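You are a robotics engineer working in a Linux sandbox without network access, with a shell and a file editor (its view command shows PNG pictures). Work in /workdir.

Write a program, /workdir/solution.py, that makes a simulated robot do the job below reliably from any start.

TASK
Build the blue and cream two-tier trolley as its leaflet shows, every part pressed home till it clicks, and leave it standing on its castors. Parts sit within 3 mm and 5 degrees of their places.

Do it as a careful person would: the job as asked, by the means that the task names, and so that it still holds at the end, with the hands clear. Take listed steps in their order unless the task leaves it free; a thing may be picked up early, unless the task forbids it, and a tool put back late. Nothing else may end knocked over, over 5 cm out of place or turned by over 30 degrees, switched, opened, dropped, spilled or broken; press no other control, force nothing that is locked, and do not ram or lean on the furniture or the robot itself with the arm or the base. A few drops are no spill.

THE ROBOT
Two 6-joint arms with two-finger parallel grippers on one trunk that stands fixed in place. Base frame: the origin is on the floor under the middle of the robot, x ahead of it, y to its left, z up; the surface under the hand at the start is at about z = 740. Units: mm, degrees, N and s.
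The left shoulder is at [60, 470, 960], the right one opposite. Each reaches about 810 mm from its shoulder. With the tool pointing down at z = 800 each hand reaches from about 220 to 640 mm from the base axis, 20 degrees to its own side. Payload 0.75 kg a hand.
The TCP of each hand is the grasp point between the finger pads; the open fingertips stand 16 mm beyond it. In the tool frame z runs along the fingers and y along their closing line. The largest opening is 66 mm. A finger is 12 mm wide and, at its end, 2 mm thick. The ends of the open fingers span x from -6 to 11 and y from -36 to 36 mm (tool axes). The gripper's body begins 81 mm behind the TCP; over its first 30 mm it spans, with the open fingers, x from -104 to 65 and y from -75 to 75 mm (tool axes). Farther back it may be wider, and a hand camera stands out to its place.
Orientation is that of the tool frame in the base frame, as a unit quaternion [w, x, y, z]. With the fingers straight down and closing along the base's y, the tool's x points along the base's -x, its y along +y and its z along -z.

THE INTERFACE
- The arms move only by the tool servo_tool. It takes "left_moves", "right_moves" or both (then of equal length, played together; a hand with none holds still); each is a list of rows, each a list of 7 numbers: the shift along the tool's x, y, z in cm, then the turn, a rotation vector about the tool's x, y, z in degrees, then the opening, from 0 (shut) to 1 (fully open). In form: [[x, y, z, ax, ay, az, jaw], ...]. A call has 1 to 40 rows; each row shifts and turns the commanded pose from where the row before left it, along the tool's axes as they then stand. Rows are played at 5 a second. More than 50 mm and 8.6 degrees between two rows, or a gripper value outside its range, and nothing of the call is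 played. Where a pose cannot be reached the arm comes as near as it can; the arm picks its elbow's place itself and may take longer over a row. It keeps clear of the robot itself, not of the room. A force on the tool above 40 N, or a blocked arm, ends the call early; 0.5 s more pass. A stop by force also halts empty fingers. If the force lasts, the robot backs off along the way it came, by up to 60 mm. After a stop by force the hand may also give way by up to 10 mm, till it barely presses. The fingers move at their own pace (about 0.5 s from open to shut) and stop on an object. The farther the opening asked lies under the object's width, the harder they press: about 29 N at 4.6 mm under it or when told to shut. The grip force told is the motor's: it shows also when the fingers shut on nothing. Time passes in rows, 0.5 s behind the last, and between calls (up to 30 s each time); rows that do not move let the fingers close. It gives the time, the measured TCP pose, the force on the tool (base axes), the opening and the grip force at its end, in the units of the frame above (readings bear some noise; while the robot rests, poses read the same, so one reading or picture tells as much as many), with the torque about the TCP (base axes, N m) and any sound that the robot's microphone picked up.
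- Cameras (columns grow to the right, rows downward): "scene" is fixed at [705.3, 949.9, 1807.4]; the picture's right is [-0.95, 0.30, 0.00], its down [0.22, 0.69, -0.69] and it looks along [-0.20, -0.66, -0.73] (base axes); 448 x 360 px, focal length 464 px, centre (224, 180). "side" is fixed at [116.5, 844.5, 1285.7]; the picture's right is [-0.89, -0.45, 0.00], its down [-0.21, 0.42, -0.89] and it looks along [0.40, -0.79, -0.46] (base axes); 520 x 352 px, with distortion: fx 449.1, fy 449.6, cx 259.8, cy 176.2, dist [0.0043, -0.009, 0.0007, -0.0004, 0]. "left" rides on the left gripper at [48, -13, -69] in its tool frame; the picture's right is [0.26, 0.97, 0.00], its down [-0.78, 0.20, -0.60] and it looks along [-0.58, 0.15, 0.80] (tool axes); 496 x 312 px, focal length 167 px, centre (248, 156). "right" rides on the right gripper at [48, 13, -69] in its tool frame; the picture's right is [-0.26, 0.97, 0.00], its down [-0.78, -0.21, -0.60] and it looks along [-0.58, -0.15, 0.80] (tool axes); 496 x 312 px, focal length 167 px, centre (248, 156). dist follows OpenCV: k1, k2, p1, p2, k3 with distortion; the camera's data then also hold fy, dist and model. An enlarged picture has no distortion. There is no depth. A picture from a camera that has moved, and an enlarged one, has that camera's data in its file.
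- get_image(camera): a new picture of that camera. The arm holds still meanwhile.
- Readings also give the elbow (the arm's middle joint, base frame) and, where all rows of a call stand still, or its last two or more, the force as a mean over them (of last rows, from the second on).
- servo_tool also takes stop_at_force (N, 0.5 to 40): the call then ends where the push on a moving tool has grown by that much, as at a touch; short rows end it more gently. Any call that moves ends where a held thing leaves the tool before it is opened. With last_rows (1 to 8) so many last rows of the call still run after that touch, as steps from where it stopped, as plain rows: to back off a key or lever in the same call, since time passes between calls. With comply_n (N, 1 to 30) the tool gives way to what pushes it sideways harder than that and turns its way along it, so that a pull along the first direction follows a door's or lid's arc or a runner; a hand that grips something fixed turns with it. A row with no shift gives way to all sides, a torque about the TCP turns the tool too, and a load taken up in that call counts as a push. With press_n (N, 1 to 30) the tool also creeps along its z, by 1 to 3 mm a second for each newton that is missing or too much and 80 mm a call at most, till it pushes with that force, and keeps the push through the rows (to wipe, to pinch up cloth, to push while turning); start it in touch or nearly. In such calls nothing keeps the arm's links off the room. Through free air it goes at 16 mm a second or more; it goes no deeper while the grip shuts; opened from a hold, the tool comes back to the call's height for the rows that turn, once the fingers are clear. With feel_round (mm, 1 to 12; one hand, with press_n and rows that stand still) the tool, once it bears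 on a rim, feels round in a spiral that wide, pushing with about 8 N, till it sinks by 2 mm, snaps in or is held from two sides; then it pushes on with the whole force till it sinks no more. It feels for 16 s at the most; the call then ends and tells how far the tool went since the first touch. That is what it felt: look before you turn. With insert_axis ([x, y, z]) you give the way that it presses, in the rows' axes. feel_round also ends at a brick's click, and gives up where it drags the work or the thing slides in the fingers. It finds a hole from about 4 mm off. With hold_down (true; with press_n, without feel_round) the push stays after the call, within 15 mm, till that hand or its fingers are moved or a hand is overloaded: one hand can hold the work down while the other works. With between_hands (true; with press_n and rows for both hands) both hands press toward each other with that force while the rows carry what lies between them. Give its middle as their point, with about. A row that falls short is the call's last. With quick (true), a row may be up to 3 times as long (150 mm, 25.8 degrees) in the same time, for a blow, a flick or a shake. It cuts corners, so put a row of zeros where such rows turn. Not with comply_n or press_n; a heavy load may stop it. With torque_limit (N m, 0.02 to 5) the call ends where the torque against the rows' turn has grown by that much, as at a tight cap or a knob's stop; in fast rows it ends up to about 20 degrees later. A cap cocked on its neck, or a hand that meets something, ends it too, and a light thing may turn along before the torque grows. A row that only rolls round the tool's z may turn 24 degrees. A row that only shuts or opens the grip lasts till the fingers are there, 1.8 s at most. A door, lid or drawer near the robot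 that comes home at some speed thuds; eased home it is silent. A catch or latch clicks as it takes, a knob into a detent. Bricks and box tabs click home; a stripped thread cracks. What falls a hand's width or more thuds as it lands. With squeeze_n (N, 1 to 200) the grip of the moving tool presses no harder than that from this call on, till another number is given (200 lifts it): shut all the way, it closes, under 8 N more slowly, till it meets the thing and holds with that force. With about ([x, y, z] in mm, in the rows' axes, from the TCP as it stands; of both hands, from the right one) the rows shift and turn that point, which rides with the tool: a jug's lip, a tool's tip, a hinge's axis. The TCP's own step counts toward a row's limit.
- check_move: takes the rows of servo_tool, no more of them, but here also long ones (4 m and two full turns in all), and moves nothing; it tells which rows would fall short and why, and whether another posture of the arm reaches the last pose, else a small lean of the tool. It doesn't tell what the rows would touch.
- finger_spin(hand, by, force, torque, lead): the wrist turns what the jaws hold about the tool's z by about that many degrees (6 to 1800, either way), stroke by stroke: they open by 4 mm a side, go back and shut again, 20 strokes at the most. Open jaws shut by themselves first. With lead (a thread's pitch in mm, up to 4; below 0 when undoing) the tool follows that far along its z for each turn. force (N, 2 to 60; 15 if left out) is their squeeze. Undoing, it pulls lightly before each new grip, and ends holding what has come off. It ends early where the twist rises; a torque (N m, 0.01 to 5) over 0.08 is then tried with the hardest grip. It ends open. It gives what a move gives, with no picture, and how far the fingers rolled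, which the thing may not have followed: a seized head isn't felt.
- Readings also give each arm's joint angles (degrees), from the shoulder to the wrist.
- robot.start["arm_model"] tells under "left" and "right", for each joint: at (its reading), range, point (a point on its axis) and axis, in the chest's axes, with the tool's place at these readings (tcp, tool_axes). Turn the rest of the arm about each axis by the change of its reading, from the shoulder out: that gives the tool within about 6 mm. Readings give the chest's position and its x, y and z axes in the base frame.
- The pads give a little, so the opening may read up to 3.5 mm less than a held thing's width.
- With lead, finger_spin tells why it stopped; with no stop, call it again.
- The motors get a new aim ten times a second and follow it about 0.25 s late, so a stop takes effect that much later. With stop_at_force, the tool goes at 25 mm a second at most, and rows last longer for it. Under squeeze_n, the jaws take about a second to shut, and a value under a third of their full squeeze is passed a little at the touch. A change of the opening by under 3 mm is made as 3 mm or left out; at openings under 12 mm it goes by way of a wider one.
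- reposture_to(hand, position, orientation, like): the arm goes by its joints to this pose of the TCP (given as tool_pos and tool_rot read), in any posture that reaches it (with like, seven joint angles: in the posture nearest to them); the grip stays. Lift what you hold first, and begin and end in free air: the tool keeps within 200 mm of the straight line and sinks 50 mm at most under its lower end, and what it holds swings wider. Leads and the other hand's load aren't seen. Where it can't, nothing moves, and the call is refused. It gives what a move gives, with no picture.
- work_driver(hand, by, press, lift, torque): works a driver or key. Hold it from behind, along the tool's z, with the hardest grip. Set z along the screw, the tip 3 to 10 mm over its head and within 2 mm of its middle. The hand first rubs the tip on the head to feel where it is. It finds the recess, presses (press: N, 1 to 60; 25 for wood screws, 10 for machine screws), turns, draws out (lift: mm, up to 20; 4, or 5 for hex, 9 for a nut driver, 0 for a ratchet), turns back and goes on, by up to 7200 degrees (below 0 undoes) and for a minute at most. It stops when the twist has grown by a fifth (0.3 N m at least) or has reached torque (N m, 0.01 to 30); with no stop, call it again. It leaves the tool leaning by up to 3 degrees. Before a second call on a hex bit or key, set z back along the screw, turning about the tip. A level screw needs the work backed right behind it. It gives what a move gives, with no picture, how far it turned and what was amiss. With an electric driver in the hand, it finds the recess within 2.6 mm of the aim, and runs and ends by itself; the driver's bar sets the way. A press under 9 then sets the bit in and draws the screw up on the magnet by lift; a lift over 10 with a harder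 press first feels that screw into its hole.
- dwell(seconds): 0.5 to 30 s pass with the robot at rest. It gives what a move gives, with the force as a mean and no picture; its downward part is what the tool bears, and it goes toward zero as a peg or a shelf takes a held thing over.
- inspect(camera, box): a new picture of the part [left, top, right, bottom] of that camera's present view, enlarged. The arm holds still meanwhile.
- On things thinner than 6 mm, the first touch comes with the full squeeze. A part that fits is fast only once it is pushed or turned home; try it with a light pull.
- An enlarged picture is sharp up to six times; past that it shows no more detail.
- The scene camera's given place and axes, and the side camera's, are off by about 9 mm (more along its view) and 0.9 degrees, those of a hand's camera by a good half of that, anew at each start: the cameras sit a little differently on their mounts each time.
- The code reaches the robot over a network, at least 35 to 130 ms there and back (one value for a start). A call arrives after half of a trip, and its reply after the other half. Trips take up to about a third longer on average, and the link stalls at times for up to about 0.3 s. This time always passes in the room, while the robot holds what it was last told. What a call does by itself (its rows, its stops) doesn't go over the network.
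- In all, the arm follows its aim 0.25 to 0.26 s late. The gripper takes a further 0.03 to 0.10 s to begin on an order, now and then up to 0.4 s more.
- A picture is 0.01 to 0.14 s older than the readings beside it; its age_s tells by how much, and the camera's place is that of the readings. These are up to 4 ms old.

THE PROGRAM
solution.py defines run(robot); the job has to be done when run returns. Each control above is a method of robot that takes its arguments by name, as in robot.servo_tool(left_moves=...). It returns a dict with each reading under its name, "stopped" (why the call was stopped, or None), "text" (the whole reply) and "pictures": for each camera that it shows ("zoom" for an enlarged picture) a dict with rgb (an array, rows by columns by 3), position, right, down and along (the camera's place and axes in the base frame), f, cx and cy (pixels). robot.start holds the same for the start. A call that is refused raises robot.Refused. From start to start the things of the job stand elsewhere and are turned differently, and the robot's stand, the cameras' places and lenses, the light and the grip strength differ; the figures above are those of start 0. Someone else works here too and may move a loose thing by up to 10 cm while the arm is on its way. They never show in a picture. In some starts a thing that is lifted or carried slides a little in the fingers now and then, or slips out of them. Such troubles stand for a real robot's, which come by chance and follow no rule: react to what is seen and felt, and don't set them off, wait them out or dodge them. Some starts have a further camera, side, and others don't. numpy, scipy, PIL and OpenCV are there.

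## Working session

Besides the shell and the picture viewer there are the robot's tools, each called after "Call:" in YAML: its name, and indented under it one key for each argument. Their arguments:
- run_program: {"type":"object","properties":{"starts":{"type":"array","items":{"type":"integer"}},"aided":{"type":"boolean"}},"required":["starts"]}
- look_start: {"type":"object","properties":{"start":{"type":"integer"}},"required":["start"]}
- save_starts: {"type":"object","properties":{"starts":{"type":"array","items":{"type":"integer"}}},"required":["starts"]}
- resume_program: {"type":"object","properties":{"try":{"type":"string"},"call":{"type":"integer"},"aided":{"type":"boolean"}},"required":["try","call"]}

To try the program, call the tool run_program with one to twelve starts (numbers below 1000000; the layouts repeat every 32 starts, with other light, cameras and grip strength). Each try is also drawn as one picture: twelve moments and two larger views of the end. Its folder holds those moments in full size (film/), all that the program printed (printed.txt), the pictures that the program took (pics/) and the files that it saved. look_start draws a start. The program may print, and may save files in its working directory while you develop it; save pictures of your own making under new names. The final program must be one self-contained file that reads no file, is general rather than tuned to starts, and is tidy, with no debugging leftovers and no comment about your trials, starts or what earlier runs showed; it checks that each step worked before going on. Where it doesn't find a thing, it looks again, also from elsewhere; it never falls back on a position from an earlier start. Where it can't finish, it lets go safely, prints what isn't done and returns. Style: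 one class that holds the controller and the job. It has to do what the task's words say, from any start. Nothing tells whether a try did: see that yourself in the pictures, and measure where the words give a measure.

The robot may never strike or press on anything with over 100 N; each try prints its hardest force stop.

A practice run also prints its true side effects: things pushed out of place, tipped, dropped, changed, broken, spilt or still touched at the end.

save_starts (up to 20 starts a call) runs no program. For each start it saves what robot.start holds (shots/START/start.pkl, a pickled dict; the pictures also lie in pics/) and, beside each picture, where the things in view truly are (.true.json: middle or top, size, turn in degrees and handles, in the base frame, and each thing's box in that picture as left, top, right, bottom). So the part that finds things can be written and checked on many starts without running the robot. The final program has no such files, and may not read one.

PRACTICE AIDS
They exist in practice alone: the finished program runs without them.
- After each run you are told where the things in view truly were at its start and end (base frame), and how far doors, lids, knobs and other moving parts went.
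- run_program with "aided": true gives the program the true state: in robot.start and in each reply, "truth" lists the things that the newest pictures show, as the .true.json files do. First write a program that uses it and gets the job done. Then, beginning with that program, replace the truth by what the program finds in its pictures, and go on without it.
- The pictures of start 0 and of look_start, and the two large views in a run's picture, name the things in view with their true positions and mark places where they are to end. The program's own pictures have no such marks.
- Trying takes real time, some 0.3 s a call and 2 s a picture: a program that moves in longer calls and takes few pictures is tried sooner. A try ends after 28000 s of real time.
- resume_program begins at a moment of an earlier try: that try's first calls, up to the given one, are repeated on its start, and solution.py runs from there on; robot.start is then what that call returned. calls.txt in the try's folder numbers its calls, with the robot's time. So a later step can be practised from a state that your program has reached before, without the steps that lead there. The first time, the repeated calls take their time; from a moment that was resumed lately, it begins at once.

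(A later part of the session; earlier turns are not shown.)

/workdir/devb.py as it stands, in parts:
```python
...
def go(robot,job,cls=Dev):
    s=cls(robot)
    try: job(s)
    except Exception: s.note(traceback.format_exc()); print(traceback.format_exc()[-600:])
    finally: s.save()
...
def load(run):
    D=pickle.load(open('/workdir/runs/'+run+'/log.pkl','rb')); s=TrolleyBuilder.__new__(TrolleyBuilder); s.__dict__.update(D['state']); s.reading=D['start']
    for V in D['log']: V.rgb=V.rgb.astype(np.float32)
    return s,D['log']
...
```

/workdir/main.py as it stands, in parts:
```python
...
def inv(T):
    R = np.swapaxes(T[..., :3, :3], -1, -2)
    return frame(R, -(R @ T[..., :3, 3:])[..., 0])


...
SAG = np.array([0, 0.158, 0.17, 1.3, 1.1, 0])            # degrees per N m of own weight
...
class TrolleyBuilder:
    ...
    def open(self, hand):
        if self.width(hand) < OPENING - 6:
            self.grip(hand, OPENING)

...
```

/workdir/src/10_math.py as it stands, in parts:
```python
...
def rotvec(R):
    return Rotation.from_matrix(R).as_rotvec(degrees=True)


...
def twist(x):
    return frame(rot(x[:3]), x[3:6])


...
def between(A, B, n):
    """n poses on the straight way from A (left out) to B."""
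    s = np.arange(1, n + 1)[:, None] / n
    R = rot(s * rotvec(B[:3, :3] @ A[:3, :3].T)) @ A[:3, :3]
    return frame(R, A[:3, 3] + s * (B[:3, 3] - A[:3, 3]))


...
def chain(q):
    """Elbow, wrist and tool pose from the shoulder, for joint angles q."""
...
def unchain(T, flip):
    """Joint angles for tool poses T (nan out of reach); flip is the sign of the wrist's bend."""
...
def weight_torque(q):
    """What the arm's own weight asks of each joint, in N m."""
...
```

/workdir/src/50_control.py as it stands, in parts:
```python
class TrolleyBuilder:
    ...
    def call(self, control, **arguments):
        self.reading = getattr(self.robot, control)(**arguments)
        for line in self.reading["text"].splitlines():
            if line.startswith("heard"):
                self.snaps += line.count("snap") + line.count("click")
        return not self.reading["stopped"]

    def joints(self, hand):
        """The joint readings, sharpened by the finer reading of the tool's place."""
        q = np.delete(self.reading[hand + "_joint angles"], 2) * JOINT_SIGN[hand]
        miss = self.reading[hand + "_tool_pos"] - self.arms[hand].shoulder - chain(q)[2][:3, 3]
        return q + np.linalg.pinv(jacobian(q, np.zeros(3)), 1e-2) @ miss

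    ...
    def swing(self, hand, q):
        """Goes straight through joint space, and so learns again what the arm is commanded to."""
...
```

Call:
run_program:
  starts: [0,1,2]

```text
start 0: the program ran to its end; ended at 552 s after 411 calls; force stops 0; side effects: none; picture: runs/028_start0/film.png
truly, at the start (base frame, mm): blue trolley tray middle [500.0, 10.0, 757.0], turned -90.0 degrees; blue castor middle [653.0, 357.0, 749.0], turned -80.0 degrees; blue castor middle [557.0, 454.0, 749.0], turned -161.0 degrees; blue castor middle [470.0, 187.0, 749.0], turned -168.0 degrees; blue castor middle [366.0, 138.0, 749.0], turned -135.0 degrees; cream tube middle [520.0, 388.0, 762.0], turned -90.0 degrees; cream tube middle [520.0, 343.0, 762.0], turned -90.0 degrees; cream tube middle [520.0, 298.0, 762.0], turned -90.0 degrees; cream tube middle [520.0, 253.0, 762.0], turned -90.0 degrees; cream trolley tray middle [480.0, -361.0, 757.0], turned -6.0 degrees; blue end cap middle [575.0, 190.0, 749.0], turned 80.0 degrees; blue end cap middle [374.0, 17.0, 749.0], turned -43.0 degrees; blue end cap middle [395.0, -175.0, 749.0], turned 48.0 degrees; blue end cap middle [269.0, -2.0, 749.0], turned 119.0 degrees; fourth blue castor swivel middle [382.0, 154.0, 755.0], turned to 0.3 degrees (shut 0.0, open 360.0); fourth blue castor wheel middle [386.0, 158.0, 756.0], turned to -2.8 degrees (shut 0.0, open 360.0)
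truly, at the end (base frame, mm): blue trolley tray middle [515.0, 19.0, 757.0], turned -83.0 degrees; blue castor middle [653.0, 357.0, 749.0], turned -80.0 degrees; blue castor middle [557.0, 454.0, 749.0], turned -161.0 degrees; blue castor middle [470.0, 187.0, 749.0], turned -168.0 degrees; blue castor middle [330.0, -174.0, 749.0], turned 21.0 degrees; cream tube middle [520.0, 388.0, 762.0], turned -90.0 degrees; cream tube middle [520.0, 343.0, 762.0], turned -90.0 degrees; cream tube middle [520.0, 298.0, 762.0], turned -90.0 degrees; cream tube middle [520.0, 253.0, 762.0], turned -90.0 degrees; cream trolley tray middle [480.0, -361.0, 757.0], turned -6.0 degrees; blue end cap middle [575.0, 193.0, 749.0], turned 179.0 degrees; blue end cap middle [374.0, 17.0, 749.0], turned -43.0 degrees; blue end cap middle [395.0, -175.0, 749.0], turned 48.0 degrees; blue end cap middle [269.0, -2.0, 749.0], turned 119.0 degrees; cap strip middle [320.0, -30.0, 747.0], turned -90.0 degrees; third blue castor swivel middle [491.0, 192.0, 755.0], turned to 0.3 degrees (shut 0.0, open 360.0)
truly, parts that move: fourth blue castor swivel turns from 0 (shut) to 360 (open) degrees: 0.3 at the start, -0.6 to 11.7 on the way, 9.7 at the end; fourth blue castor wheel turns from 0 (shut) to 360 (open) degrees: -2.8 at the start, -229.5 to -2.8 on the way, -165.2 at the end; third blue castor swivel turns from 0 (shut) to 360 (open) degrees: 0.3 at the start, 0.3 to 0.3 on the way, 0.3 at the end; third blue castor wheel turns from 0 (shut) to 360 (open) degrees: -1.9 at the start, -1.9 to -1.9 on the way, -1.9 at the end; second blue castor swivel turns from 0 (shut) to 360 (open) degrees: 0.3 at the start, 0.3 to 0.3 on the way, 0.3 at the end; second blue castor wheel turns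 from 0 (shut) to 360 (open) degrees: -1.9 at the start, -1.9 to -1.9 on the way, -1.9 at the end
Trouble: a castor didn't click.
Trouble: a castor didn't click.
Trouble: a castor didn't click.
Trouble: a castor didn't click.
Trouble: a castor didn't click.
Traceback (most recent call last):
  File "/workdir/devb.py", line 33, in go
    try: job(s)
         ~~~^^^
  File "solution.py", line 6, in job
    s.persist(s.fit_castor,c)
    ~~~~~~~~~^^^^^^^^^^^^^^^^
  File "/workdir/main.py", line 1400, in persist
    raise RuntimeError("it went wrong too often")
RuntimeError: it went wrong too often

start 1: the program ran to its end; ended at 219 s after 174 calls; force stops 0; side effects: none; picture: runs/028_start1/film.png
truly, at the start (base frame, mm): blue trolley tray middle [500.0, 60.0, 757.0], turned -90.0 degrees; blue castor middle [392.0, 41.0, 748.0], turned 101.0 degrees; blue castor middle [374.0, 124.0, 749.0], turned 84.0 degrees; blue castor middle [413.0, 280.0, 749.0], turned -38.0 degrees; blue castor middle [421.0, 445.0, 749.0], turned 81.0 degrees; cream tube middle [612.0, 452.0, 762.0], turned -92.0 degrees; cream tube middle [610.0, 407.0, 762.0], turned -92.0 degrees; cream tube middle [608.0, 362.0, 762.0], turned -92.0 degrees; cream tube middle [607.0, 317.0, 762.0], turned -92.0 degrees; cream trolley tray middle [454.0, -360.0, 757.0], turned -89.0 degrees; blue end cap middle [286.0, 284.0, 749.0], turned -118.0 degrees; blue end cap middle [383.0, 221.0, 749.0], turned 78.0 degrees; blue end cap middle [374.0, -39.0, 749.0], turned -48.0 degrees; blue end cap middle [592.0, 247.0, 749.0], turned 62.0 degrees; first blue castor wheel middle [377.0, 17.0, 756.0], turned to 2.9 degrees (shut 0.0, open 360.0); first blue castor swivel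 middle [380.0, 22.0, 754.0], turned to 1.4 degrees (shut 0.0, open 360.0)
truly, at the end (base frame, mm): blue trolley tray middle [486.0, 53.0, 757.0], turned -96.0 degrees; blue castor middle [339.0, -147.0, 749.0], turned 30.0 degrees; blue castor middle [374.0, 124.0, 749.0], turned 84.0 degrees; blue castor middle [413.0, 280.0, 749.0], turned -38.0 degrees; blue castor middle [421.0, 445.0, 749.0], turned 81.0 degrees; cream tube middle [612.0, 452.0, 762.0], turned -92.0 degrees; cream tube middle [610.0, 407.0, 762.0], turned -92.0 degrees; cream tube middle [608.0, 362.0, 762.0], turned -92.0 degrees; cream tube middle [607.0, 317.0, 762.0], turned -92.0 degrees; cream trolley tray middle [454.0, -360.0, 757.0], turned -89.0 degrees; blue end cap middle [286.0, 284.0, 749.0], turned -118.0 degrees; blue end cap middle [383.0, 221.0, 749.0], turned 78.0 degrees; blue end cap middle [374.0, -39.0, 749.0], turned -48.0 degrees; blue end cap middle [592.0, 247.0, 749.0], turned 62.0 degrees; first blue castor wheel middle [312.0, -157.0, 756.0], turned to 132.7 degrees (shut 0.0, open 360.0); first blue castor swivel middle [318.0, -155.0, 755.0], turned to -5.2 degrees (shut 0.0, open 360.0)
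truly, parts that move: first blue castor wheel turns from 0 (shut) to 360 (open) degrees: 2.9 at the start, 2.3 to 171.5 on the way, 132.7 at the end; first blue castor swivel turns from 0 (shut) to 360 (open) degrees: 1.4 at the start, -5.4 to 3.1 on the way, -5.2 at the end; second blue castor wheel turns from 0 (shut) to 360 (open) degrees: 1.1 at the start, 1.1 to 1.1 on the way, 1.1 at the end; second blue castor swivel turns from 0 (shut) to 360 (open) degrees: 1.4 at the start, 1.4 to 1.4 on the way, 1.4 at the end; third blue castor wheel turns from 0 (shut) to 360 (open) degrees: -1.4 at the start, -1.4 to -1.4 on the way, -1.4 at the end; third blue castor swivel turns from 0 (shut) to 360 (open) degrees: 0 at the start, 0 to 0 on the way, 0 at the end; fourth blue castor wheel turns from 0 (shut) to 360 (open) degrees: -2.8 at the start, -2.8 to -2.8 on the way, -2.8 at the end; fourth blue castor swivel turns from 0 (shut) to 360 (open) degrees: 0.3 at the start, 0.3 to 0.3 on the way, 0.3 at the end
Trouble: a castor didn't click.
Trouble: the fingers met something.
^^^^^^^^
  File "/workdir/main.py", line 1399, in persist
    self.recover()
    ~~~~~~~~~~~~^^
  File "/workdir/main.py", line 1388, in recover
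    self.park(hand)
    ~~~~~~~~~^^^^^^
  File "/workdir/main.py", line 734, in park
    self.travel(hand, self.home(hand))
    ~~~~~~~~~~~^^^^^^^^^^^^^^^^^^^^^^^
  File "/workdir/main.py", line 717, in travel
    pending, refusals = self.route(hand, goal), 0
                        ~~~~~~~~~~^^^^^^^^^^^^
  File "/workdir/main.py", line 677, in route
    raise RuntimeError(f"no free way for the {hand} arm")
RuntimeError: no free way for the right arm

start 2: the program ran to its end; ended at 591 s after 438 calls; force stops 0; side effects: none; picture: runs/028_start2/film.png
truly, at the start (base frame, mm): blue trolley tray middle [500.0, 10.0, 757.0], turned -90.0 degrees; blue castor middle [659.0, 472.0, 749.0], turned 128.0 degrees; blue castor middle [419.0, 214.0, 749.0], turned 41.0 degrees; blue castor middle [318.0, 160.0, 749.0], turned 44.0 degrees; blue castor middle [392.0, 473.0, 749.0], turned 176.0 degrees; cream tube middle [564.0, 411.0, 762.0], turned -95.0 degrees; cream tube middle [561.0, 366.0, 762.0], turned -95.0 degrees; cream tube middle [557.0, 321.0, 762.0], turned -95.0 degrees; cream tube middle [554.0, 276.0, 762.0], turned -95.0 degrees; cream trolley tray middle [564.0, -389.0, 757.0], turned 14.0 degrees; blue end cap middle [375.0, 56.0, 749.0], turned -160.0 degrees; blue end cap middle [378.0, 169.0, 749.0], turned 113.0 degrees; blue end cap middle [364.0, 107.0, 749.0], turned -67.0 degrees; blue end cap middle [333.0, -199.0, 749.0], turned 106.0 degrees; cap strip middle [320.0, -30.0, 747.0], turned -90.0 degrees; second blue castor wheel middle [398.0, 195.0, 756.0], turned to -1.9 degrees (shut 0.0, open 360.0)
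truly, at the end (base frame, mm): blue trolley tray middle [515.0, 16.0, 757.0], turned -83.0 degrees; blue castor middle [419.0, 145.0, 768.0], turned 6.0 degrees; blue castor middle [453.0, -133.0, 768.0], turned 40.0 degrees; blue castor middle [611.0, -114.0, 768.0], turned 36.0 degrees; blue castor middle [577.0, 164.0, 768.0], turned 147.0 degrees; cream tube middle [564.0, 411.0, 762.0], turned -95.0 degrees; cream tube middle [561.0, 366.0, 762.0], turned -95.0 degrees; cream tube middle [557.0, 321.0, 762.0], turned -95.0 degrees; cream tube middle [554.0, 276.0, 762.0], turned -95.0 degrees; cream trolley tray middle [564.0, -389.0, 757.0], turned 14.0 degrees; blue end cap middle [375.0, 56.0, 749.0], turned -160.0 degrees; blue end cap middle [378.0, 169.0, 749.0], turned 113.0 degrees; blue end cap middle [364.0, 107.0, 749.0], turned -67.0 degrees; blue end cap middle [333.0, -199.0, 749.0], turned 106.0 degrees; first blue castor wheel middle [410.0, 144.0, 796.0], turned to -82.8 degrees (shut 0.0, open 360.0); first blue castor swivel middle [412.0, 144.0, 790.0], turned to -0.6 degrees (shut 0.0, open 360.0)
truly, parts that move: second blue castor wheel turns from 0 (shut) to 360 (open) degrees: -1.9 at the start, -104.1 to 17 on the way, -76.4 at the end; third blue castor wheel turns from 0 (shut) to 360 (open) degrees: -1.9 at the start, -83.7 to -1.9 on the way, -62.4 at the end; second blue castor swivel turns from 0 (shut) to 360 (open) degrees: 0.3 at the start, -33.1 to 0.3 on the way, -33 at the end; third blue castor swivel turns from 0 (shut) to 360 (open) degrees: 0.3 at the start, -6 to 3.2 on the way, -1.6 at the end; fourth blue castor wheel turns from 0 (shut) to 360 (open) degrees: -2.8 at the start, -82.7 to -2.8 on the way, -46.8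 at the end; fourth blue castor swivel turns from 0 (shut) to 360 (open) degrees: 0.3 at the start, -0.8 to 2.8 on the way, 1.6 at the end; first blue castor swivel turns from 0 (shut) to 360 (open) degrees: 0 at the start, -0.7 to 2.6 on the way, -0.6 at the end; first blue castor wheel turns from 0 (shut) to 360 (open) degrees: -3.5 at the start, -108.4 to -3.5 on the way, -82.8 at the end
Trouble: a castor didn't click.
Trouble: a castor didn't click.
```

```bash
cd /workdir && for r in runs/028*; do echo $r; sed -n '/MARK survey/,$p' $r/notes.txt | grep "insert\|push\|TROUBLE\|MARK\|STOP\|REFU\|Error" | cut -c1-130 | head -44; done
```

```text
runs/028_start0
[106 t118 v33] MARK survey
[152 t184 v41] insert 2 210.0 20.0 14.12 [34.47 52.25 58.79 -4.78 51.39  7.26]
[165 t203 v42] push 6 [-2.25  0.1  -1.47] [2.2, 1.5, 0.5]
[166 t205 v42] push 14 [-2.76 -0.51 -4.97] [-7.0, -4.6, 7.1]
[167 t206 v42] TROUBLE a castor didn't click
[202 t255 v48] insert 2 210.0 25.0 20.44 [34.28 53.16 58.26 -5.18 46.01  7.37]
[219 t280 v49] push 6 [-0.9   0.42  0.62] [0.1, 1.1, 5.1]
[220 t281 v49] push 14 [-1.11 -0.17 -0.68] [-2.3, -0.8, 9.4]
[221 t282 v49] push 20 [-1.42 -0.34 -1.37] [-3.0, -0.9, 15.2]
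[222 t284 v49] push 25 [-1.81 -0.77 -1.66] [2.6, 0.7, 14.2]
[223 t285 v49] push 30 [-2.23 -1.03 -1.67] [2.5, 1.0, 16.1]
[224 t287 v49] TROUBLE a castor didn't click
[259 t335 v55] insert 2 210.0 30.0 21.75 [34.57 51.32 63.6  -6.21 37.55  8.52]
[276 t360 v56] push 6 [-2.39 -2.07 -5.85] [-2.0, -2.7, 1.9]
[277 t361 v56] TROUBLE a castor didn't click
[312 t410 v62] insert 2 210.0 30.0 28.22 [34.33 54.91 56.83 -5.8  40.71  7.9 ]
[327 t433 v63] push 6 [-1.33 -0.47 -0.23] [10.0, 8.4, 1.9]
[328 t434 v63] push 14 [-1.21 -0.63 -0.69] [-4.0, -2.0, 11.5]
[329 t436 v63] push 20 [-1.32 -1.03 -1.29] [-1.0, -2.7, 11.2]
[330 t437 v63] push 25 [-1.42 -1.14 -1.41] [6.2, 4.0, 13.9]
[331 t438 v63] push 30 [-1.51 -1.32 -1.58] [2.5, 1.1, 17.9]
[332 t440 v63] TROUBLE a castor didn't click
[367 t489 v69] insert 2 210.0 35.0 29.39 [34.36 52.95 62.43 -6.91 32.1   8.95]
[391 t523 v72] push 6 [-1.41 -0.26  0.08] [-6.9, -4.1, 6.1]
[392 t524 v72] push 14 [-1.61 -0.44 -1.11] [-3.8, -2.3, 10.5]
[393 t526 v72] push 20 [-1.28 -0.46 -1.87] [0.4, -0.5, 15.8]
[394 t527 v72] push 25 [-1.85 -0.91 -2.03] [0.5, -0.7, 12.3]
[395 t528 v72] push 30 [-2.99 -1.42 -1.84] [6.1, 3.8, 14.4]
[396 t530 v72] TROUBLE a castor didn't click
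    raise RuntimeError("it went wrong too often")
RuntimeError: it went wrong too often
runs/028_start1
[108 t122 v33] MARK survey
[126 t148 v37] insert 2 30.0 -30.0 23.52 [36.54 55.62 55.25 -3.06 41.22 14.82]
[141 t170 v38] push 6 [ -6.06  -3.25 -11.02] [1.5, 1.2, 1.9]
[142 t171 v38] TROUBLE a castor didn't click
[174 t219 v44] TROUBLE the fingers met something
    raise RuntimeError(trouble)
RuntimeError: the fingers met something
    raise RuntimeError(f"no free way for the {hand} arm")
RuntimeError: no free way for the right arm
runs/028_start2
[106 t117 v33] MARK survey
[125 t144 v37] insert 2 210.0 20.0 11.56 [35.67 49.81 63.66 -6.68 45.27  7.45]
[142 t169 v38] push 6 [2.58 2.17 9.77] [-7.1, -4.4, 10.4]
[143 t170 v38] push 14 [3.06 2.36 9.37] [4.5, 2.5, 15.9]
[146 t174 v38] MARK castor
[237 t301 v54] insert 3 -179.94 0.0 8.19 [  46.66   37.8    84.98   -4.63   55.96 -132.7 ]
[238 t301 v54] REFUSED reposture_to it found no way there; nothing moved [  45.87   32.09    0.     81.01   -4.74   63.61 -133.53]
[255 t329 v55] push 6 [ 0.99 -5.55 -6.48] [-0.4, 0.7, 6.2]
[256 t330 v55] TROUBLE a castor didn't click
[290 t379 v61] insert 3 -178.38 0.0 1.56 [45.27 39.62 81.05 -4.62 58.06 44.34]
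[303 t398 v62] push 6 [ 1.77 -4.24 -3.94] [-1.0, -0.1, 2.0]
[304 t399 v62] TROUBLE a castor didn't click
[338 t448 v68] insert 3 -174.15 0.0 2.47 [43.31 41.92 77.14 -4.62 59.66 38.13]
[352 t469 v69] push 6 [2.74 0.74 1.92] [-7.5, -6.0, 5.9]
[353 t470 v69] push 14 [2.18 0.46 0.86] [-3.8, -1.8, 13.9]
[356 t475 v69] MARK castor
[376 t500 v73] insert 0 330.0 -15.0 10.12 [-30.05  52.39  57.43  -2.8   54.    -1.71]
[393 t526 v74] push 6 [-0.77  0.35  0.09] [1.1, -1.1, 4.7]
[394 t527 v74] push 14 [-3.79  2.   -0.34] [6.0, -3.8, 10.8]
[395 t528 v74] push 20 [-4.08  2.16 -1.21] [0.7, -1.9, 16.2]
[398 t534 v74] MARK castor
[416 t559 v78] insert 1 -173.94 0.0 4.36 [-42.5   35.63  87.76  -3.08  55.37 129.98]
[433 t583 v79] push 6 [ 0.74 -0.07 -0.12] [-3.4, 2.1, 5.4]
[434 t585 v79] push 14 [ 0.57  0.67 -0.89] [1.7, -7.7, 10.2]
[435 t586 v79] push 20 [11.52 11.17 -1.56] [-4.5, 2.1, 15.8]
[438 t591 v79] MARK castor
```

```bash
cd /workdir && sed -n '/^\[152 t184/,/^\[167/p' runs/028_start0/notes.txt | cut -c1-130; sed -n '/^\[259 t335/,/^\[277/p' runs/028_start0/notes.txt | cut -c1-130;  sed -n '/^\[126 t148/,/^\[142/p' runs/028_start1/notes.txt | cut -c1-130; sed -n '/^\[290 t379/,/^\[304/p' runs/028_start2/notes.txt | cut -c1-130
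```

```text
[152 t184 v41]   follow right 6 [-0.16  0.84  0.67] [-0.13 -0.24 -0.13] [1.0, 1.3, -3.3]
[152 t184 v41] insert 2 210.0 20.0 14.12 [34.47 52.25 58.79 -4.78 51.39  7.26]
[156 t188 v42] recheck blue (51, np.float64(3.6268502126938813)) 1.27
[157 t190 v42]   follow right 5 [ 0.27 -0.34  0.17] [ 0.01 -0.22 -0.02] [-0.4, -1.4, 2.0]
[158 t192 v42]   follow right 2 [-0.7  -0.67  0.75] [-0.1  -0.06 -0.15] [-11.8, -6.4, 0.6]
[159 t193 v42]   follow right 3 [ 0.46 -0.66  0.44] [-0.14 -0.02 -0.18] [-12.7, -7.5, 0.4]
[160 t195 v42]   follow right 1 [ 0.66 -0.65  0.43] [-0.13  0.02 -0.17] [-11.0, -7.2, 1.0]
[161 t196 v42]   follow right 1 [ 0.9  -0.35  0.57] [ 0.23 -0.16 -0.31] [10.7, 7.1, -2.2]
[162 t197 v42]   follow right 1 [-0.14  1.34  0.45] [-0.14 -0.22  0.37] [12.1, 8.2, -1.6]
[163 t198 v42]   follow right 1 [-0.63 -0.37 -1.3 ] [0.22 0.34 0.14] [-12.2, -8.4, 1.7]
[164 t202 v42]   follow right 10 [ 0.65  1.36 -0.79] [ 0.27 -0.07 -0.66] [11.6, 7.7, -3.5]
[165 t203 v42]   follow right 1 [-2.19  0.11 -1.47] [-0.12  0.5   0.12] [2.2, 1.5, 0.5]
[165 t203 v42] push 6 [-2.25  0.1  -1.47] [2.2, 1.5, 0.5]
[166 t205 v42]   follow right 1 [-2.67 -0.5  -4.97] [-0.24  0.76  0.32] [-7.0, -4.6, 7.1]
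[166 t205 v42] push 14 [-2.76 -0.51 -4.97] [-7.0, -4.6, 7.1]
[167 t206 v42]   follow right 1 [ 0.94 -0.81  0.25] [ 0.3  -0.07  0.25] [1.4, 0.1, -2.6]
[259 t335 v55]   follow right 6 [ 0.17 -0.74 -0.54] [-0.08  0.17  0.11] [-0.3, -0.6, -4.8]
[259 t335 v55] insert 2 210.0 30.0 21.75 [34.57 51.32 63.6  -6.21 37.55  8.52]
[263 t339 v56] recheck blue (36, np.float64(2.6261246423602103)) 1.2
[264 t342 v56]   follow right 5 [0.75 1.32 1.96] [-0.03 -0.19 -0.12] [1.6, 1.1, 2.4]
[265 t343 v56]   follow right 1 [-0.79 -1.37 -2.21] [-0.13 -0.    0.03] [10.1, 8.6, -2.4]
[266 t344 v56]   follow right 1 [ 0.14 -1.93 -1.68] [ 0.18 -0.02 -0.06] [-8.0, -6.5, 1.5]
[267 t345 v56]   follow right 1 [-0.27 -1.02 -1.29] [ 0.18 -0.07 -0.13] [-8.0, -6.4, 0.4]
[268 t347 v56]   follow right 1 [-0.19  0.64  0.61] [ 0.14 -0.07 -0.12] [-8.8, -6.2, 1.8]
[269 t348 v56]   follow right 2 [1.06 0.92 2.41] [-0.04  0.07  0.02] [-10.5, -7.8, 1.7]
[270 t350 v56]   follow right 2 [1.19 1.07 2.99] [-0.02  0.09  0.07] [-11.6, -7.2, 1.4]
[271 t351 v56]   follow right 2 [1.03 1.32 2.74] [-0.16 -0.03  0.13] [10.5, 8.4, -2.6]
[272 t352 v56]   follow right 2 [-0.04  0.55  0.96] [-0.18 -0.14  0.12] [10.2, 6.9, -0.8]
[273 t354 v56]   follow right 1 [0.86 0.58 1.19] [-0.12 -0.43  0.06] [-5.5, -3.4, 0.8]
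[274 t355 v56]   follow right 1 [ 0.3  -0.4   0.98] [ 0.4   0.22 -0.44] [-10.2, -8.5, 1.7]
[275 t359 v56]   follow right 10 [2.01 0.65 7.73] [-0.15 -0.87  0.18] [4.7, 2.5, 0.4]
[276 t360 v56]   follow right 1 [-2.29 -2.01 -5.84] [0.1  0.92 0.14] [-2.0, -2.7, 1.9]
[276 t360 v56] push 6 [-2.39 -2.07 -5.85] [-2.0, -2.7, 1.9]
[277 t361 v56]   follow right 1 [0.33 0.45 0.14] [-0.07 -0.17  0.08] [0.5, -0.9, 2.1]
[126 t148 v37]   follow right 6 [ 0.51 -1.12 -1.6 ] [0.32 0.52 0.3 ] [0.1, 0.2, -4.5]
[126 t148 v37] insert 2 30.0 -30.0 23.52 [36.54 55.62 55.25 -3.06 41.22 14.82]
[130 t151 v38] recheck blue (48, np.float64(2.69719980237533)) 0.54
[131 t153 v38]   follow right 5 [ 1.35 -0.39  2.34] [0.02 0.05 0.22] [1.3, -0.3, 3.4]
[132 t155 v38]   follow right 1 [ 1.23 -0.64  1.37] [ 0.11 -0.01  0.04] [9.1, 6.0, -1.6]
[133 t156 v38]   follow right 1 [ 0.06  0.22 -0.21] [ 0.11 -0.14 -0.28] [9.2, 5.5, -2.2]
[134 t158 v38]   follow right 2 [-0.81  0.72 -3.75] [0.03 0.18 0.08] [9.7, 7.4, -3.3]
[135 t159 v38]   follow right 3 [-0.7   0.47 -4.06] [-0.07  0.1  -0.27] [9.2, 7.8, -2.8]
[136 t161 v38]   follow right 3 [1.01 1.53 3.08] [-0.1  -0.22 -0.11] [-0.1, -1.0, -4.3]
[137 t163 v38]   follow right 2 [-0.62 -0.86 -0.69] [ 0.06 -0.25  0.32] [9.6, 6.7, -3.2]
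[138 t164 v38]   follow right 1 [-1.   -0.62 -0.73] [-0.09 -0.13 -0.11] [-9.0, -6.0, 1.1]
[139 t166 v38]   follow right 1 [ 0.15  0.13 -0.85] [-0.    0.09  0.12] [-8.6, -5.9, 1.6]
[140 t168 v38]   follow right 10 [-0.04  0.56  0.84] [0.23 0.29 0.07] [-10.5, -7.1, 1.9]
[141 t170 v38]   follow right 1 [ -5.92  -3.15 -10.97] [ 0.22  2.09 -0.12] [1.5, 1.2, 1.9]
[141 t170 v38] push 6 [ -6.06  -3.25 -11.02] [1.5, 1.2, 1.9]
[142 t171 v38]   follow right 1 [-0.46 -0.82 -2.63] [0.06 0.29 0.01] [-1.1, -1.7, 2.1]
[290 t379 v61]   follow right 6 [-1.69 -1.05 -2.5 ] [-0.01 -0.04 -0.21] [-0.4, -0.2, -3.8]
[290 t379 v61] insert 3 -178.38 0.0 1.56 [45.27 39.62 81.05 -4.62 58.06 44.34]
[293 t381 v62] recheck blue (65, np.float64(4.35102459627889)) 0.36
[294 t383 v62]   follow right 5 [ 0.01 -0.07  1.18] [ 0.02  0.05 -0.06] [-0.4, 0.9, 1.9]
[295 t384 v62]   follow right 1 [ 0.01 -0.38  0.26] [ 0.11  0.01 -0.11] [1.2, 1.0, 2.5]
[296 t386 v62]   follow right 2 [-0.94 -0.84 -0.83] [ 0.24  0.16 -0.19] [-5.8, -6.1, 1.6]
[297 t388 v62]   follow right 3 [-1.64 -1.34 -0.84] [ 0.19  0.09 -0.26] [-6.6, -5.1, 1.0]
[298 t389 v62]   follow right 2 [1.46 0.47 0.49] [ 0.12  0.14 -0.2 ] [-6.2, -5.8, 0.9]
[299 t390 v62]   follow right 1 [ 0.38 -0.37 -0.85] [ 0.07 -0.04 -0.28] [6.7, 7.1, -3.0]
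[300 t392 v62]   follow right 1 [ 0.3  -0.09  0.44] [-0.05 -0.16  0.3 ] [6.9, 7.0, -3.0]
[301 t393 v62]   follow right 1 [-0.62 -0.14  0.07] [0.04 0.05 0.4 ] [-6.6, -6.1, 1.6]
[302 t396 v62]   follow right 10 [-0.22  0.93 -0.43] [ 0.1  -0.    0.11] [6.7, 6.2, -2.6]
[303 t398 v62]   follow right 1 [ 1.79 -4.22 -3.95] [0.2  0.13 0.2 ] [-1.0, -0.1, 2.0]
[303 t398 v62] push 6 [ 1.77 -4.24 -3.94] [-1.0, -0.1, 2.0]
[304 t399 v62]   follow right 1 [-0.07  0.18 -0.41] [-0.09 -0.09 -0.02] [1.3, 1.5, 1.2]
```

```bash
cd /workdir && cat > solution.py <<'EOF'
import sys; sys.path.insert(0,'/workdir')
from devb import *
def job(s):
    h='right'; arm=s.arms[h]; q=np.array([34,38,62,-5,55,8.]); z=[0]*6+[1]; D=[]; rng=np.random.default_rng(1)
    for name,m,k,rs in (('fast',1,{},0),('slow',8,{},0),('comply',1,{'comply_n':30},0),('complyrot',1,{'comply_n':30},1),('stop',1,{'stop_at_force':40},0)):
        s.swing(h,q); T0=chain(arm.command)[2]; T=T0.copy()
        for i in range(24):
            G=T0@twist(np.r_[rng.normal(size=3)*rs,rng.normal(size=3)*[5,4,9]])
            P=np.r_[[T],between(T,G,m)]; M=inv(P[:-1])@P[1:]
            rows=np.c_[M[:,:3,3]/10,rotvec(M[:,:3,:3]),np.ones(m)].tolist()
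            s.call('servo_tool',right_moves=rows+[z]*4,**k); T=G
            r=s.reading; D.append((name,unchain(T,1),s.joints(h),np.r_[r['right_ft_force'],r['right_ft_torque']],r['t'],r['text']))
    pickle.dump(D,open('id.pkl','wb'))
def run(robot): go(robot,job)
EOF
```

```text
(no output)
```

Call:
resume_program:
  try: "014_start0"
  call: 113

```text
start 0: the program ran to its end; ended at 370 s after 125 calls; force stops 0; side effects: none; picture: runs/029_start0/film.png
truly, at the start (base frame, mm): blue trolley tray middle [500.0, 10.0, 757.0], turned -90.0 degrees; blue castor middle [653.0, 357.0, 749.0], turned -80.0 degrees; blue castor middle [557.0, 454.0, 749.0], turned -161.0 degrees; blue castor middle [470.0, 187.0, 749.0], turned -168.0 degrees; blue castor middle [366.0, 138.0, 749.0], turned -135.0 degrees; cream tube middle [520.0, 388.0, 762.0], turned -90.0 degrees; cream tube middle [520.0, 343.0, 762.0], turned -90.0 degrees; cream tube middle [520.0, 298.0, 762.0], turned -90.0 degrees; cream tube middle [520.0, 253.0, 762.0], turned -90.0 degrees; cream trolley tray middle [480.0, -361.0, 757.0], turned -6.0 degrees; blue end cap middle [575.0, 190.0, 749.0], turned 80.0 degrees; blue end cap middle [374.0, 17.0, 749.0], turned -43.0 degrees; blue end cap middle [395.0, -175.0, 749.0], turned 48.0 degrees; blue end cap middle [269.0, -2.0, 749.0], turned 119.0 degrees; fourth blue castor swivel middle [382.0, 154.0, 755.0], turned to 0.3 degrees (shut 0.0, open 360.0); fourth blue castor wheel middle [386.0, 158.0, 756.0], turned to -2.8 degrees (shut 0.0, open 360.0)
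truly, at the end (base frame, mm): blue trolley tray middle [500.0, 10.0, 757.0], turned -90.0 degrees; blue castor middle [653.0, 357.0, 749.0], turned -80.0 degrees; blue castor middle [557.0, 454.0, 749.0], turned -161.0 degrees; blue castor middle [470.0, 187.0, 749.0], turned -168.0 degrees; blue castor middle [366.0, 138.0, 749.0], turned -135.0 degrees; cream tube middle [520.0, 388.0, 762.0], turned -90.0 degrees; cream tube middle [520.0, 343.0, 762.0], turned -90.0 degrees; cream tube middle [520.0, 298.0, 762.0], turned -90.0 degrees; cream tube middle [520.0, 253.0, 762.0], turned -90.0 degrees; cream trolley tray middle [480.0, -361.0, 757.0], turned -6.0 degrees; blue end cap middle [575.0, 190.0, 749.0], turned 80.0 degrees; blue end cap middle [374.0, 17.0, 749.0], turned -43.0 degrees; blue end cap middle [395.0, -175.0, 749.0], turned 48.0 degrees; blue end cap middle [269.0, -2.0, 749.0], turned 119.0 degrees; trolley leaflet middle [731.0, 8.0, 873.0], turned -86.0 degrees; cap strip middle [320.0, -30.0, 747.0], turned -90.0 degrees
truly, parts that move: fourth blue castor swivel turns from 0 (shut) to 360 (open) degrees: 0.3 at the start, 0.3 to 0.3 on the way, 0.3 at the end; fourth blue castor wheel turns from 0 (shut) to 360 (open) degrees: -2.8 at the start, -2.8 to -2.8 on the way, -2.8 at the end
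```

```bash
cd /workdir && cat > tmp/id.py <<'EOF'
import sys,glob; sys.path.insert(0,'/workdir')
from devb import *
D=pickle.load(open(sorted(glob.glob('runs/*/id.pkl'))[-1],'rb'))
print(D[3][5][-700:])
def J6(q):
    T=chain(q+np.r_[np.zeros((1,6)),.01*np.eye(6)])[2]
    return np.c_[np.degrees((T[1:,:3,3]-T[0,:3,3])/.01)/1000,rotvec(T[1:,:3,:3]@T[0,:3,:3].T)/.01]
for name in dict.fromkeys(d[0] for d in D):
    S=[d for d in D if d[0]==name]; C=np.array([d[1] for d in S]); Q=np.array([d[2] for d in S])
    tau=-np.array([J6(d[2])@d[3] for d in S]); E=C-Q+SAG*weight_torque(Q)
    print(name,'dt',np.diff([d[4] for d in S]).mean())
    for j in range(6):
        A=np.c_[tau[:,j],np.ones(len(S))]; x=np.linalg.lstsq(A,E[:,j],rcond=None)[0]; r=E[:,j]-A@x
        print('  j',j+1,'slope %.3f off %.2f res %.3f dres %.3f  tau %.2f..%.2f  E %.2f..%.2f'%(*x,r.std(),np.diff(r).std()/1.41,tau[:,j].min(),tau[:,j].max(),E[:,j].min(),E[:,j].max()))
    if name in('fast','comply'):
        for i in range(1,16): print('    dC',(C[i]-C[i-1])[:3],'dQ',(Q[i]-Q[i-1])[:3],'E',E[i,:3],'tau',tau[i,:3])
EOF
python3 tmp/id.py
```

```text
 -0.56, 0.1]
left_ft_torque: [-0.01, -0.05, 0.05]
left_grip_width: 66.0
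left_gripper_force: 0.0
left_joint angles: [14.7, -25.5, 0.0, 105.1, 0.4, 85.1, -0.4]
left_elbow: [-13.1, 489.1, 1256.1]
right_tool_pos: [577.8, -134.8, 918.6]
right_tool_rot: [0.217, -0.236, 0.946, 0.038]
right_ft_force: [-9.4, -7.1, -0.9]
right_mean force: [-9.75, -7.13, -0.99]
right_ft_torque: [0.02, -0.07, 0.07]
right_grip_width: 66.0
right_gripper_force: 0.0
right_joint angles: [34.4, 39.6, 0.0, 60.8, -5.4, 54.6, 8.5]
right_elbow: [256.1, -335.9, 1153.1]
right joints allow a turn about the tool's z of: [160.0, -180.0]
chest position: [-0.2, -0.1, 960.1]
chest axes: [[1.0, 0.0, 0.0], [0.0, 1.0, 0.0], [0.0, 0.0, 1.0]]
fast dt 1.5739130434782604
  j 1 slope 0.332 off -0.01 res 0.159 dres 0.163  tau -0.80..1.00  E -0.37..0.37
  j 2 slope -0.241 off -0.42 res 0.653 dres 0.722  tau -2.27..1.10  E -1.23..0.84
  j 3 slope 0.205 off 0.28 res 0.269 dres 0.199  tau -3.37..2.92  E -0.77..1.03
  j 4 slope -0.387 off 0.15 res 0.062 dres 0.064  tau -0.34..0.25  E 0.01..0.29
  j 5 slope -0.025 off -0.06 res 0.189 dres 0.158  tau -2.33..2.38  E -0.54..0.32
  j 6 slope 4.368 off -0.00 res 0.133 dres 0.110  tau -0.10..0.10  E -0.46..0.44
    dC [-0.3  -1.6   3.71] dQ [ 0.03 -0.16  2.65] E [-0.14 -0.8   0.62] tau [-0.01 -0.04  2.31]
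    dC [ 0.08 -1.37  1.26] dQ [-0.03 -1.28  1.42] E [-0.03 -0.9   0.46] tau [0.13 0.35 2.85]
    dC [ 0.4   2.68 -3.13] dQ [ 0.01  0.95 -1.9 ] E [ 0.37  0.84 -0.77] tau [ 0.46 -0.98 -3.03]
    dC [-0.41 -1.01  0.5 ] dQ [ 0.03  0.02 -0.06] E [-0.07 -0.19 -0.21] tau [-0.32 -1.27 -1.47]
    dC [ 0.28 -1.74  4.87] dQ [ 0.01 -0.86  3.8 ] E [ 0.2  -1.08  0.86] tau [-0.04  0.21  2.76]
    dC [-0.82 -0.09 -2.81] dQ [-0.49 -0.4  -1.49] E [-0.13 -0.78 -0.45] tau [-0.1  -2.27 -1.42]
    dC [ 0.54  0.37 -0.37] dQ [ 0.12 -0.04 -0.15] E [ 0.28 -0.37 -0.67] tau [ 0.4  -2.12 -2.04]
    dC [ 0.25  1.01 -2.17] dQ [ 0.23  0.06 -2.32] E [ 0.31  0.58 -0.52] tau [ 0.43 -1.31 -2.69]
    dC [-0.83 -0.79  2.01] dQ [-0.26 -0.04  0.49] E [-0.27 -0.17  1.  ] tau [0.17 0.5  2.11]
    dC [ 0.58  1.07 -2.59] dQ [ 0.09  0.21 -1.35] E [ 0.23  0.69 -0.24] tau [ 0.63 -1.38 -3.37]
    dC [ 0.5  -1.04  2.72] dQ [ 0.54 -0.09  1.87] E [ 0.19 -0.27  0.61] tau [0.25 1.1  2.64]
    dC [-0.56 -2.28  2.42] dQ [ 0.   -1.49  2.  ] E [-0.37 -1.07  1.03] tau [-0.45  0.13  2.87]
    dC [-0.62  0.89 -1.45] dQ [-0.7   0.01 -0.41] E [-0.29 -0.19 -0.01] tau [ 0.34 -1.92 -2.52]
    dC [ 0.78  2.52 -1.93] dQ [ 0.15  1.95 -2.07] E [0.33 0.4  0.13] tau [ 0.64 -0.84 -2.98]
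    dC [ 0.46 -3.06  1.1 ] dQ [ 0.58 -1.63  0.37] E [ 0.21 -1.05  0.86] tau [0.33 0.37 2.79]
slow dt 2.9695652173913034
  j 1 slope 0.267 off 0.12 res 0.206 dres 0.241  tau -1.06..0.74  E -0.24..0.49
  j 2 slope -0.529 off 0.03 res 0.651 dres 0.605  tau -1.78..0.96  E -0.87..1.51
  j 3 slope 0.208 off -0.53 res 0.321 dres 0.265  tau -3.64..3.01  E -1.88..0.47
  j 4 slope -0.248 off 0.16 res 0.066 dres 0.071  tau -0.21..0.19  E 0.02..0.27
  j 5 slope -0.060 off 0.37 res 0.198 dres 0.199  tau -2.40..2.41  E 0.02..0.84
  j 6 slope 4.300 off 0.16 res 0.165 dres 0.123  tau -0.08..0.11  E -0.33..0.70
comply dt 1.5695652173913053
  j 1 slope 0.261 off 0.03 res 0.183 dres 0.200  tau -0.67..0.94  E -0.25..0.32
  j 2 slope -0.158 off -0.16 res 0.690 dres 0.722  tau -2.37..1.65  E -1.01..0.86
  j 3 slope 0.205 off 0.14 res 0.168 dres 0.139  tau -3.48..3.20  E -0.65..0.87
  j 4 slope -0.378 off -0.02 res 0.067 dres 0.073  tau -0.21..0.32  E -0.12..0.13
  j 5 slope -0.029 off -0.06 res 0.136 dres 0.143  tau -2.38..2.45  E -0.29..0.24
  j 6 slope 4.120 off 0.14 res 0.094 dres 0.104  tau -0.11..0.12  E -0.28..0.49
    dC [ 0.77 -0.88 -0.25] dQ [ 0.74 -0.01  0.03] E [ 0.21 -0.26  0.59] tau [-0.18  0.34  1.61]
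    dC [-0.79  1.19 -2.71] dQ [-0.37  0.22 -1.69] E [-0.21  0.72 -0.43] tau [-0.03 -1.55 -3.48]
    dC [-0.23  0.54  2.43] dQ [-0.2   0.59  1.25] E [-0.24  0.68  0.74] tau [-0.2   1.03  1.06]
    dC [-0.43 -0.98 -1.03] dQ [-0.42  0.02  0.02] E [-0.25 -0.32 -0.31] tau [-0.36 -1.44 -1.23]
    dC [ 0.21  0.14 -1.01] dQ [-0.03  0.   -0.9 ] E [-0.01 -0.18 -0.42] tau [-0.39 -1.71 -2.22]
    dC [ 0.1   1.28 -0.03] dQ [-0.02  0.37 -0.17] E [ 0.11  0.74 -0.27] tau [ 0.94 -0.51 -2.47]
    dC [ 0.51  0.07 -2.1 ] dQ [ 0.37  0.14 -1.84] E [ 0.25  0.67 -0.53] tau [ 0.47 -1.56 -3.05]
    dC [-0.71 -1.02  3.46] dQ [-0.23 -0.09  2.39] E [-0.24 -0.27  0.54] tau [-0.2   1.24  2.39]
    dC [ 0.62 -1.97  1.52] dQ [ 0.07 -1.3   1.45] E [ 0.32 -0.96  0.6 ] tau [-0.18 -0.11  2.51]
    dC [ 0.13  3.97 -6.19] dQ [ 0.16  2.33 -5.19] E [ 0.29  0.72 -0.39] tau [ 0.63 -1.15 -3.15]
    dC [-0.02 -1.86  2.19] dQ [ 0.03 -0.13  1.02] E [ 0.24 -1.01  0.78] tau [0.69 0.73 3.2 ]
    dC [-0.3   1.07  1.13] dQ [-0.02 -0.05  1.25] E [-0.04  0.11  0.65] tau [-0.43  1.1   1.96]
    dC [ 1.16 -4.16  3.3 ] dQ [ 0.97 -3.2   3.31] E [ 0.15 -0.89  0.63] tau [0.06 0.48 2.97]
    dC [-1.    5.17 -5.88] dQ [-0.7   3.47 -4.66] E [-0.15  0.86 -0.58] tau [-0.2  -1.34 -3.44]
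    dC [-0.09 -2.79  6.14] dQ [-0.03 -1.06  4.93] E [-0.21 -0.89  0.62] tau [-0.14  0.38  3.01]
complyrot dt 1.5739130434782604
  j 1 slope 0.332 off -0.02 res 0.207 dres 0.235  tau -0.68..0.79  E -0.37..0.42
  j 2 slope -0.486 off -0.26 res 0.679 dres 0.646  tau -1.89..0.76  E -1.14..0.92
  j 3 slope 0.218 off 0.11 res 0.217 dres 0.260  tau -3.34..3.23  E -0.83..1.15
  j 4 slope -0.395 off 0.08 res 0.245 dres 0.282  tau -0.19..0.31  E -0.51..0.49
  j 5 slope -0.075 off 0.05 res 0.176 dres 0.181  tau -2.31..2.60  E -0.29..0.51
  j 6 slope 4.599 off 0.02 res 0.233 dres 0.246  tau -0.14..0.17  E -0.70..0.88
stop dt 2.056521739130433
  j 1 slope 0.269 off -0.07 res 0.191 dres 0.198  tau -0.78..0.66  E -0.32..0.37
  j 2 slope 0.186 off 0.03 res 0.791 dres 0.844  tau -2.33..1.71  E -1.37..1.15
  j 3 slope 0.206 off 0.11 res 0.451 dres 0.349  tau -3.15..3.22  E -1.00..1.30
  j 4 slope -0.370 off 0.18 res 0.060 dres 0.060  tau -0.22..0.26  E -0.02..0.28
  j 5 slope -0.043 off 0.05 res 0.249 dres 0.205  tau -2.08..2.25  E -0.41..0.48
  j 6 slope 4.427 off -0.01 res 0.152 dres 0.153  tau -0.10..0.06  E -0.47..0.45
```

```bash
cd /workdir && cat > tmp/id2.py <<'EOF'
import sys,glob; sys.path.insert(0,'/workdir')
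from devb import *
np.set_printoptions(linewidth=250)
D=pickle.load(open(sorted(glob.glob('runs/*/id.pkl'))[-1],'rb'))
for name in dict.fromkeys(d[0] for d in D):
    S=[d for d in D if d[0]==name]; C=np.array([d[1] for d in S]); Q=np.array([d[2] for d in S])
    E=(C-Q+SAG*weight_torque(Q))[1:]; dQ=np.diff(Q,axis=0); dC=np.diff(C,axis=0)
    print(name)
    for j in (0,1,2,4):
        m=np.abs(dQ[:,j])>.1
        A=np.c_[np.sign(dQ[m,j]),np.ones(m.sum())]; x=np.linalg.lstsq(A,E[m,j],rcond=None)[0]; r=E[m,j]-A@x
        print('  j',j+1,'fr %.2f off %.2f sd %.2f dsd %.2f'%(*x,r.std(),np.diff(r).std()/1.41),' '.join('%d'%v for v in np.round(100*(r+x[1]))))
print(weight_torque(Q).mean(0))
EOF
python3 tmp/id2.py
```

```text
fast
  j 1 fr 0.20 off 0.04 sd 0.09 dsd 0.11 7 8 10 -6 -1 -9 13 1 20 -6 10
  j 2 fr 0.79 off -0.23 sd 0.16 dsd 0.12 -1 -11 5 -29 1 -10 -29 -39 -26 -38 -44 -40 -33 -14 -32
  j 3 fr 0.53 off 0.28 sd 0.29 dsd 0.24 9 -8 -23 33 8 -14 2 47 29 7 50 52 66 32 104 34 24 36 36 45
  j 5 fr 0.10 off -0.09 sd 0.17 dsd 0.11 14 22 -5 -8 -6 -4 -44 -21 -12 -22 -20 -26 -11 -13 5 25 9 -13 -21 -27 -15
slow
  j 1 fr 0.25 off 0.14 sd 0.10 dsd 0.08 2 9 4 1 17 23 5 18 5 24 28 29 22
  j 2 fr 0.86 off 0.29 sd 0.17 dsd 0.15 5 -2 37 41 15 14 17 26 13 37 35 53 19 49 25 49 65 32
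  j 3 fr 0.59 off -0.53 sd 0.31 dsd 0.28 -8 -12 -60 -73 -58 -64 -52 -33 -71 17 -66 -59 -19 -48 -74 -50 -39 -74 -129 -90
  j 5 fr 0.14 off 0.33 sd 0.20 dsd 0.16 -4 23 40 47 52 42 16 3 58 49 21 34 11 16 42 34 14 38 70 59
comply
  j 1 fr 0.23 off 0.02 sd 0.04 dsd 0.05 -2 3 -1 -2 2 -1 6 -8 8 3 5 2 2 7
  j 2 fr 0.81 off -0.07 sd 0.13 dsd 0.15 -9 -13 -7 -14 -15 -9 -20 -7 5 -8 -17 35 -13 4 -18
  j 3 fr 0.56 off 0.10 sd 0.09 dsd 0.08 13 18 14 29 3 -2 4 17 22 9 7 -2 6 12 14 6 10 14 -9 13
  j 5 fr 0.12 off -0.07 sd 0.08 dsd 0.06 -25 -11 -11 -12 -7 -15 -12 -4 -1 -10 -8 -8 -1 -13 -11 -13 -6 3 12 -6 1
complyrot
  j 1 fr 0.25 off -0.01 sd 0.07 dsd 0.07 -7 -6 1 3 0 12 0 9 -9 -1 -4 -12 4
  j 2 fr 0.84 off -0.05 sd 0.11 dsd 0.11 -11 -24 12 7 -7 -30 -1 -18 -7 -8 -14 2 1 6 0 -7 7
  j 3 fr 0.59 off 0.07 sd 0.22 dsd 0.24 -20 10 39 -14 7 3 56 -11 47 3 23 10 15 -17 -11 -5 -2 17 -24
  j 5 fr 0.13 off 0.04 sd 0.19 dsd 0.22 21 11 -36 7 5 10 -4 14 13 -12 8 -33 16 -5 18 -8 28 31 -6 -16 16 -22 38
stop
  j 1 fr 0.23 off -0.03 sd 0.09 dsd 0.08 -23 3 9 -7 -4 -8 -9 -8 1 0 13 2
  j 2 fr 0.84 off -0.06 sd 0.32 dsd 0.30 -3 -1 11 -64 -11 -25 -6 13 31 -8 26 17 15 -53 -49 -64 48 16
  j 3 fr 0.49 off 0.03 sd 0.45 dsd 0.41 -32 -35 -7 94 -10 62 39 14 -50 37 12 -33 -25 -47 -47 81 59 29 -29 -51
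  j 5 fr 0.11 off 0.06 sd 0.24 dsd 0.15 37 35 11 -20 -22 -30 -26 0 33 18 -18 -20 1 24 25 41 38 4 -27 -15 -3 22 31
[0.   8.26 3.69 0.04 0.22 0.  ]
```

```bash
cd /workdir && cat > solution.py <<'EOF'
import sys; sys.path.insert(0,'/workdir')
from devb import *
def job(s):
    h='right'; arm=s.arms[h]; q=np.array([34,28,66,-5,55,8.]); z=[0]*6+[1]; D=[]; rng=np.random.default_rng(1)
    def taper(r,n): w=r**np.arange(n); return np.cumsum(w)/w.sum()
    for name,u,k in (('one',[1],{}),('t.6x8',taper(.6,8),{}),('t.75x16',taper(.75,16),{}),('c t.6x8',taper(.6,8),{'comply_n':30}),('c t.75x16',taper(.75,16),{'comply_n':30}),('even30',taper(1,30),{})):
        s.swing(h,q); c0=arm.command.copy(); c=c0.copy()
        for i in range(17):
            g=c0+(-1)**i*np.array([.5,1.2,-1,.6,.6,.6])*rng.uniform(.9,1.3,6)
            P=chain(c+np.r_[0,u][:,None]*(g-c))[2]; M=inv(P[:-1])@P[1:]
            rows=np.c_[M[:,:3,3]/10,rotvec(M[:,:3,:3]),np.ones(len(M))].tolist()
            s.call('servo_tool',right_moves=rows+[z]*2,**k); c=g
            r=s.reading; D.append((name,c,s.joints(h),np.r_[r['right_ft_force'],r['right_ft_torque']],r['t'],r['text']))
    pickle.dump(D,open('id.pkl','wb'))
def run(robot): go(robot,job)
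EOF
sed -i 's/for j in (0,1,2,4):/for j in range(6):/; s/print(name)$/print(name,np.diff([d[4] for d in S]).mean())/' tmp/id2.py
```

```text
(no output)
```

Call:
resume_program:
  try: "014_start0"
  call: 113

```text
start 0: the program ran to its end; ended at 505 s after 108 calls; force stops 0; side effects: none; picture: runs/030_start0/film.png
truly, at the start (base frame, mm): blue trolley tray middle [500.0, 10.0, 757.0], turned -90.0 degrees; blue castor middle [653.0, 357.0, 749.0], turned -80.0 degrees; blue castor middle [557.0, 454.0, 749.0], turned -161.0 degrees; blue castor middle [470.0, 187.0, 749.0], turned -168.0 degrees; blue castor middle [366.0, 138.0, 749.0], turned -135.0 degrees; cream tube middle [520.0, 388.0, 762.0], turned -90.0 degrees; cream tube middle [520.0, 343.0, 762.0], turned -90.0 degrees; cream tube middle [520.0, 298.0, 762.0], turned -90.0 degrees; cream tube middle [520.0, 253.0, 762.0], turned -90.0 degrees; cream trolley tray middle [480.0, -361.0, 757.0], turned -6.0 degrees; blue end cap middle [575.0, 190.0, 749.0], turned 80.0 degrees; blue end cap middle [374.0, 17.0, 749.0], turned -43.0 degrees; blue end cap middle [395.0, -175.0, 749.0], turned 48.0 degrees; blue end cap middle [269.0, -2.0, 749.0], turned 119.0 degrees; fourth blue castor swivel middle [382.0, 154.0, 755.0], turned to 0.3 degrees (shut 0.0, open 360.0); fourth blue castor wheel middle [386.0, 158.0, 756.0], turned to -2.8 degrees (shut 0.0, open 360.0)
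truly, at the end (base frame, mm): blue trolley tray middle [500.0, 10.0, 757.0], turned -90.0 degrees; blue castor middle [653.0, 357.0, 749.0], turned -80.0 degrees; blue castor middle [557.0, 454.0, 749.0], turned -161.0 degrees; blue castor middle [470.0, 187.0, 749.0], turned -168.0 degrees; blue castor middle [366.0, 138.0, 749.0], turned -135.0 degrees; cream tube middle [520.0, 388.0, 762.0], turned -90.0 degrees; cream tube middle [520.0, 343.0, 762.0], turned -90.0 degrees; cream tube middle [520.0, 298.0, 762.0], turned -90.0 degrees; cream tube middle [520.0, 253.0, 762.0], turned -90.0 degrees; cream trolley tray middle [480.0, -361.0, 757.0], turned -6.0 degrees; blue end cap middle [575.0, 190.0, 749.0], turned 80.0 degrees; blue end cap middle [374.0, 17.0, 749.0], turned -43.0 degrees; blue end cap middle [395.0, -175.0, 749.0], turned 48.0 degrees; blue end cap middle [269.0, -2.0, 749.0], turned 119.0 degrees; trolley leaflet middle [731.0, 8.0, 873.0], turned -86.0 degrees; cap strip middle [320.0, -30.0, 747.0], turned -90.0 degrees
truly, parts that move: fourth blue castor swivel turns from 0 (shut) to 360 (open) degrees: 0.3 at the start, 0.3 to 0.3 on the way, 0.3 at the end; fourth blue castor wheel turns from 0 (shut) to 360 (open) degrees: -2.8 at the start, -2.8 to -2.8 on the way, -2.8 at the end
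```

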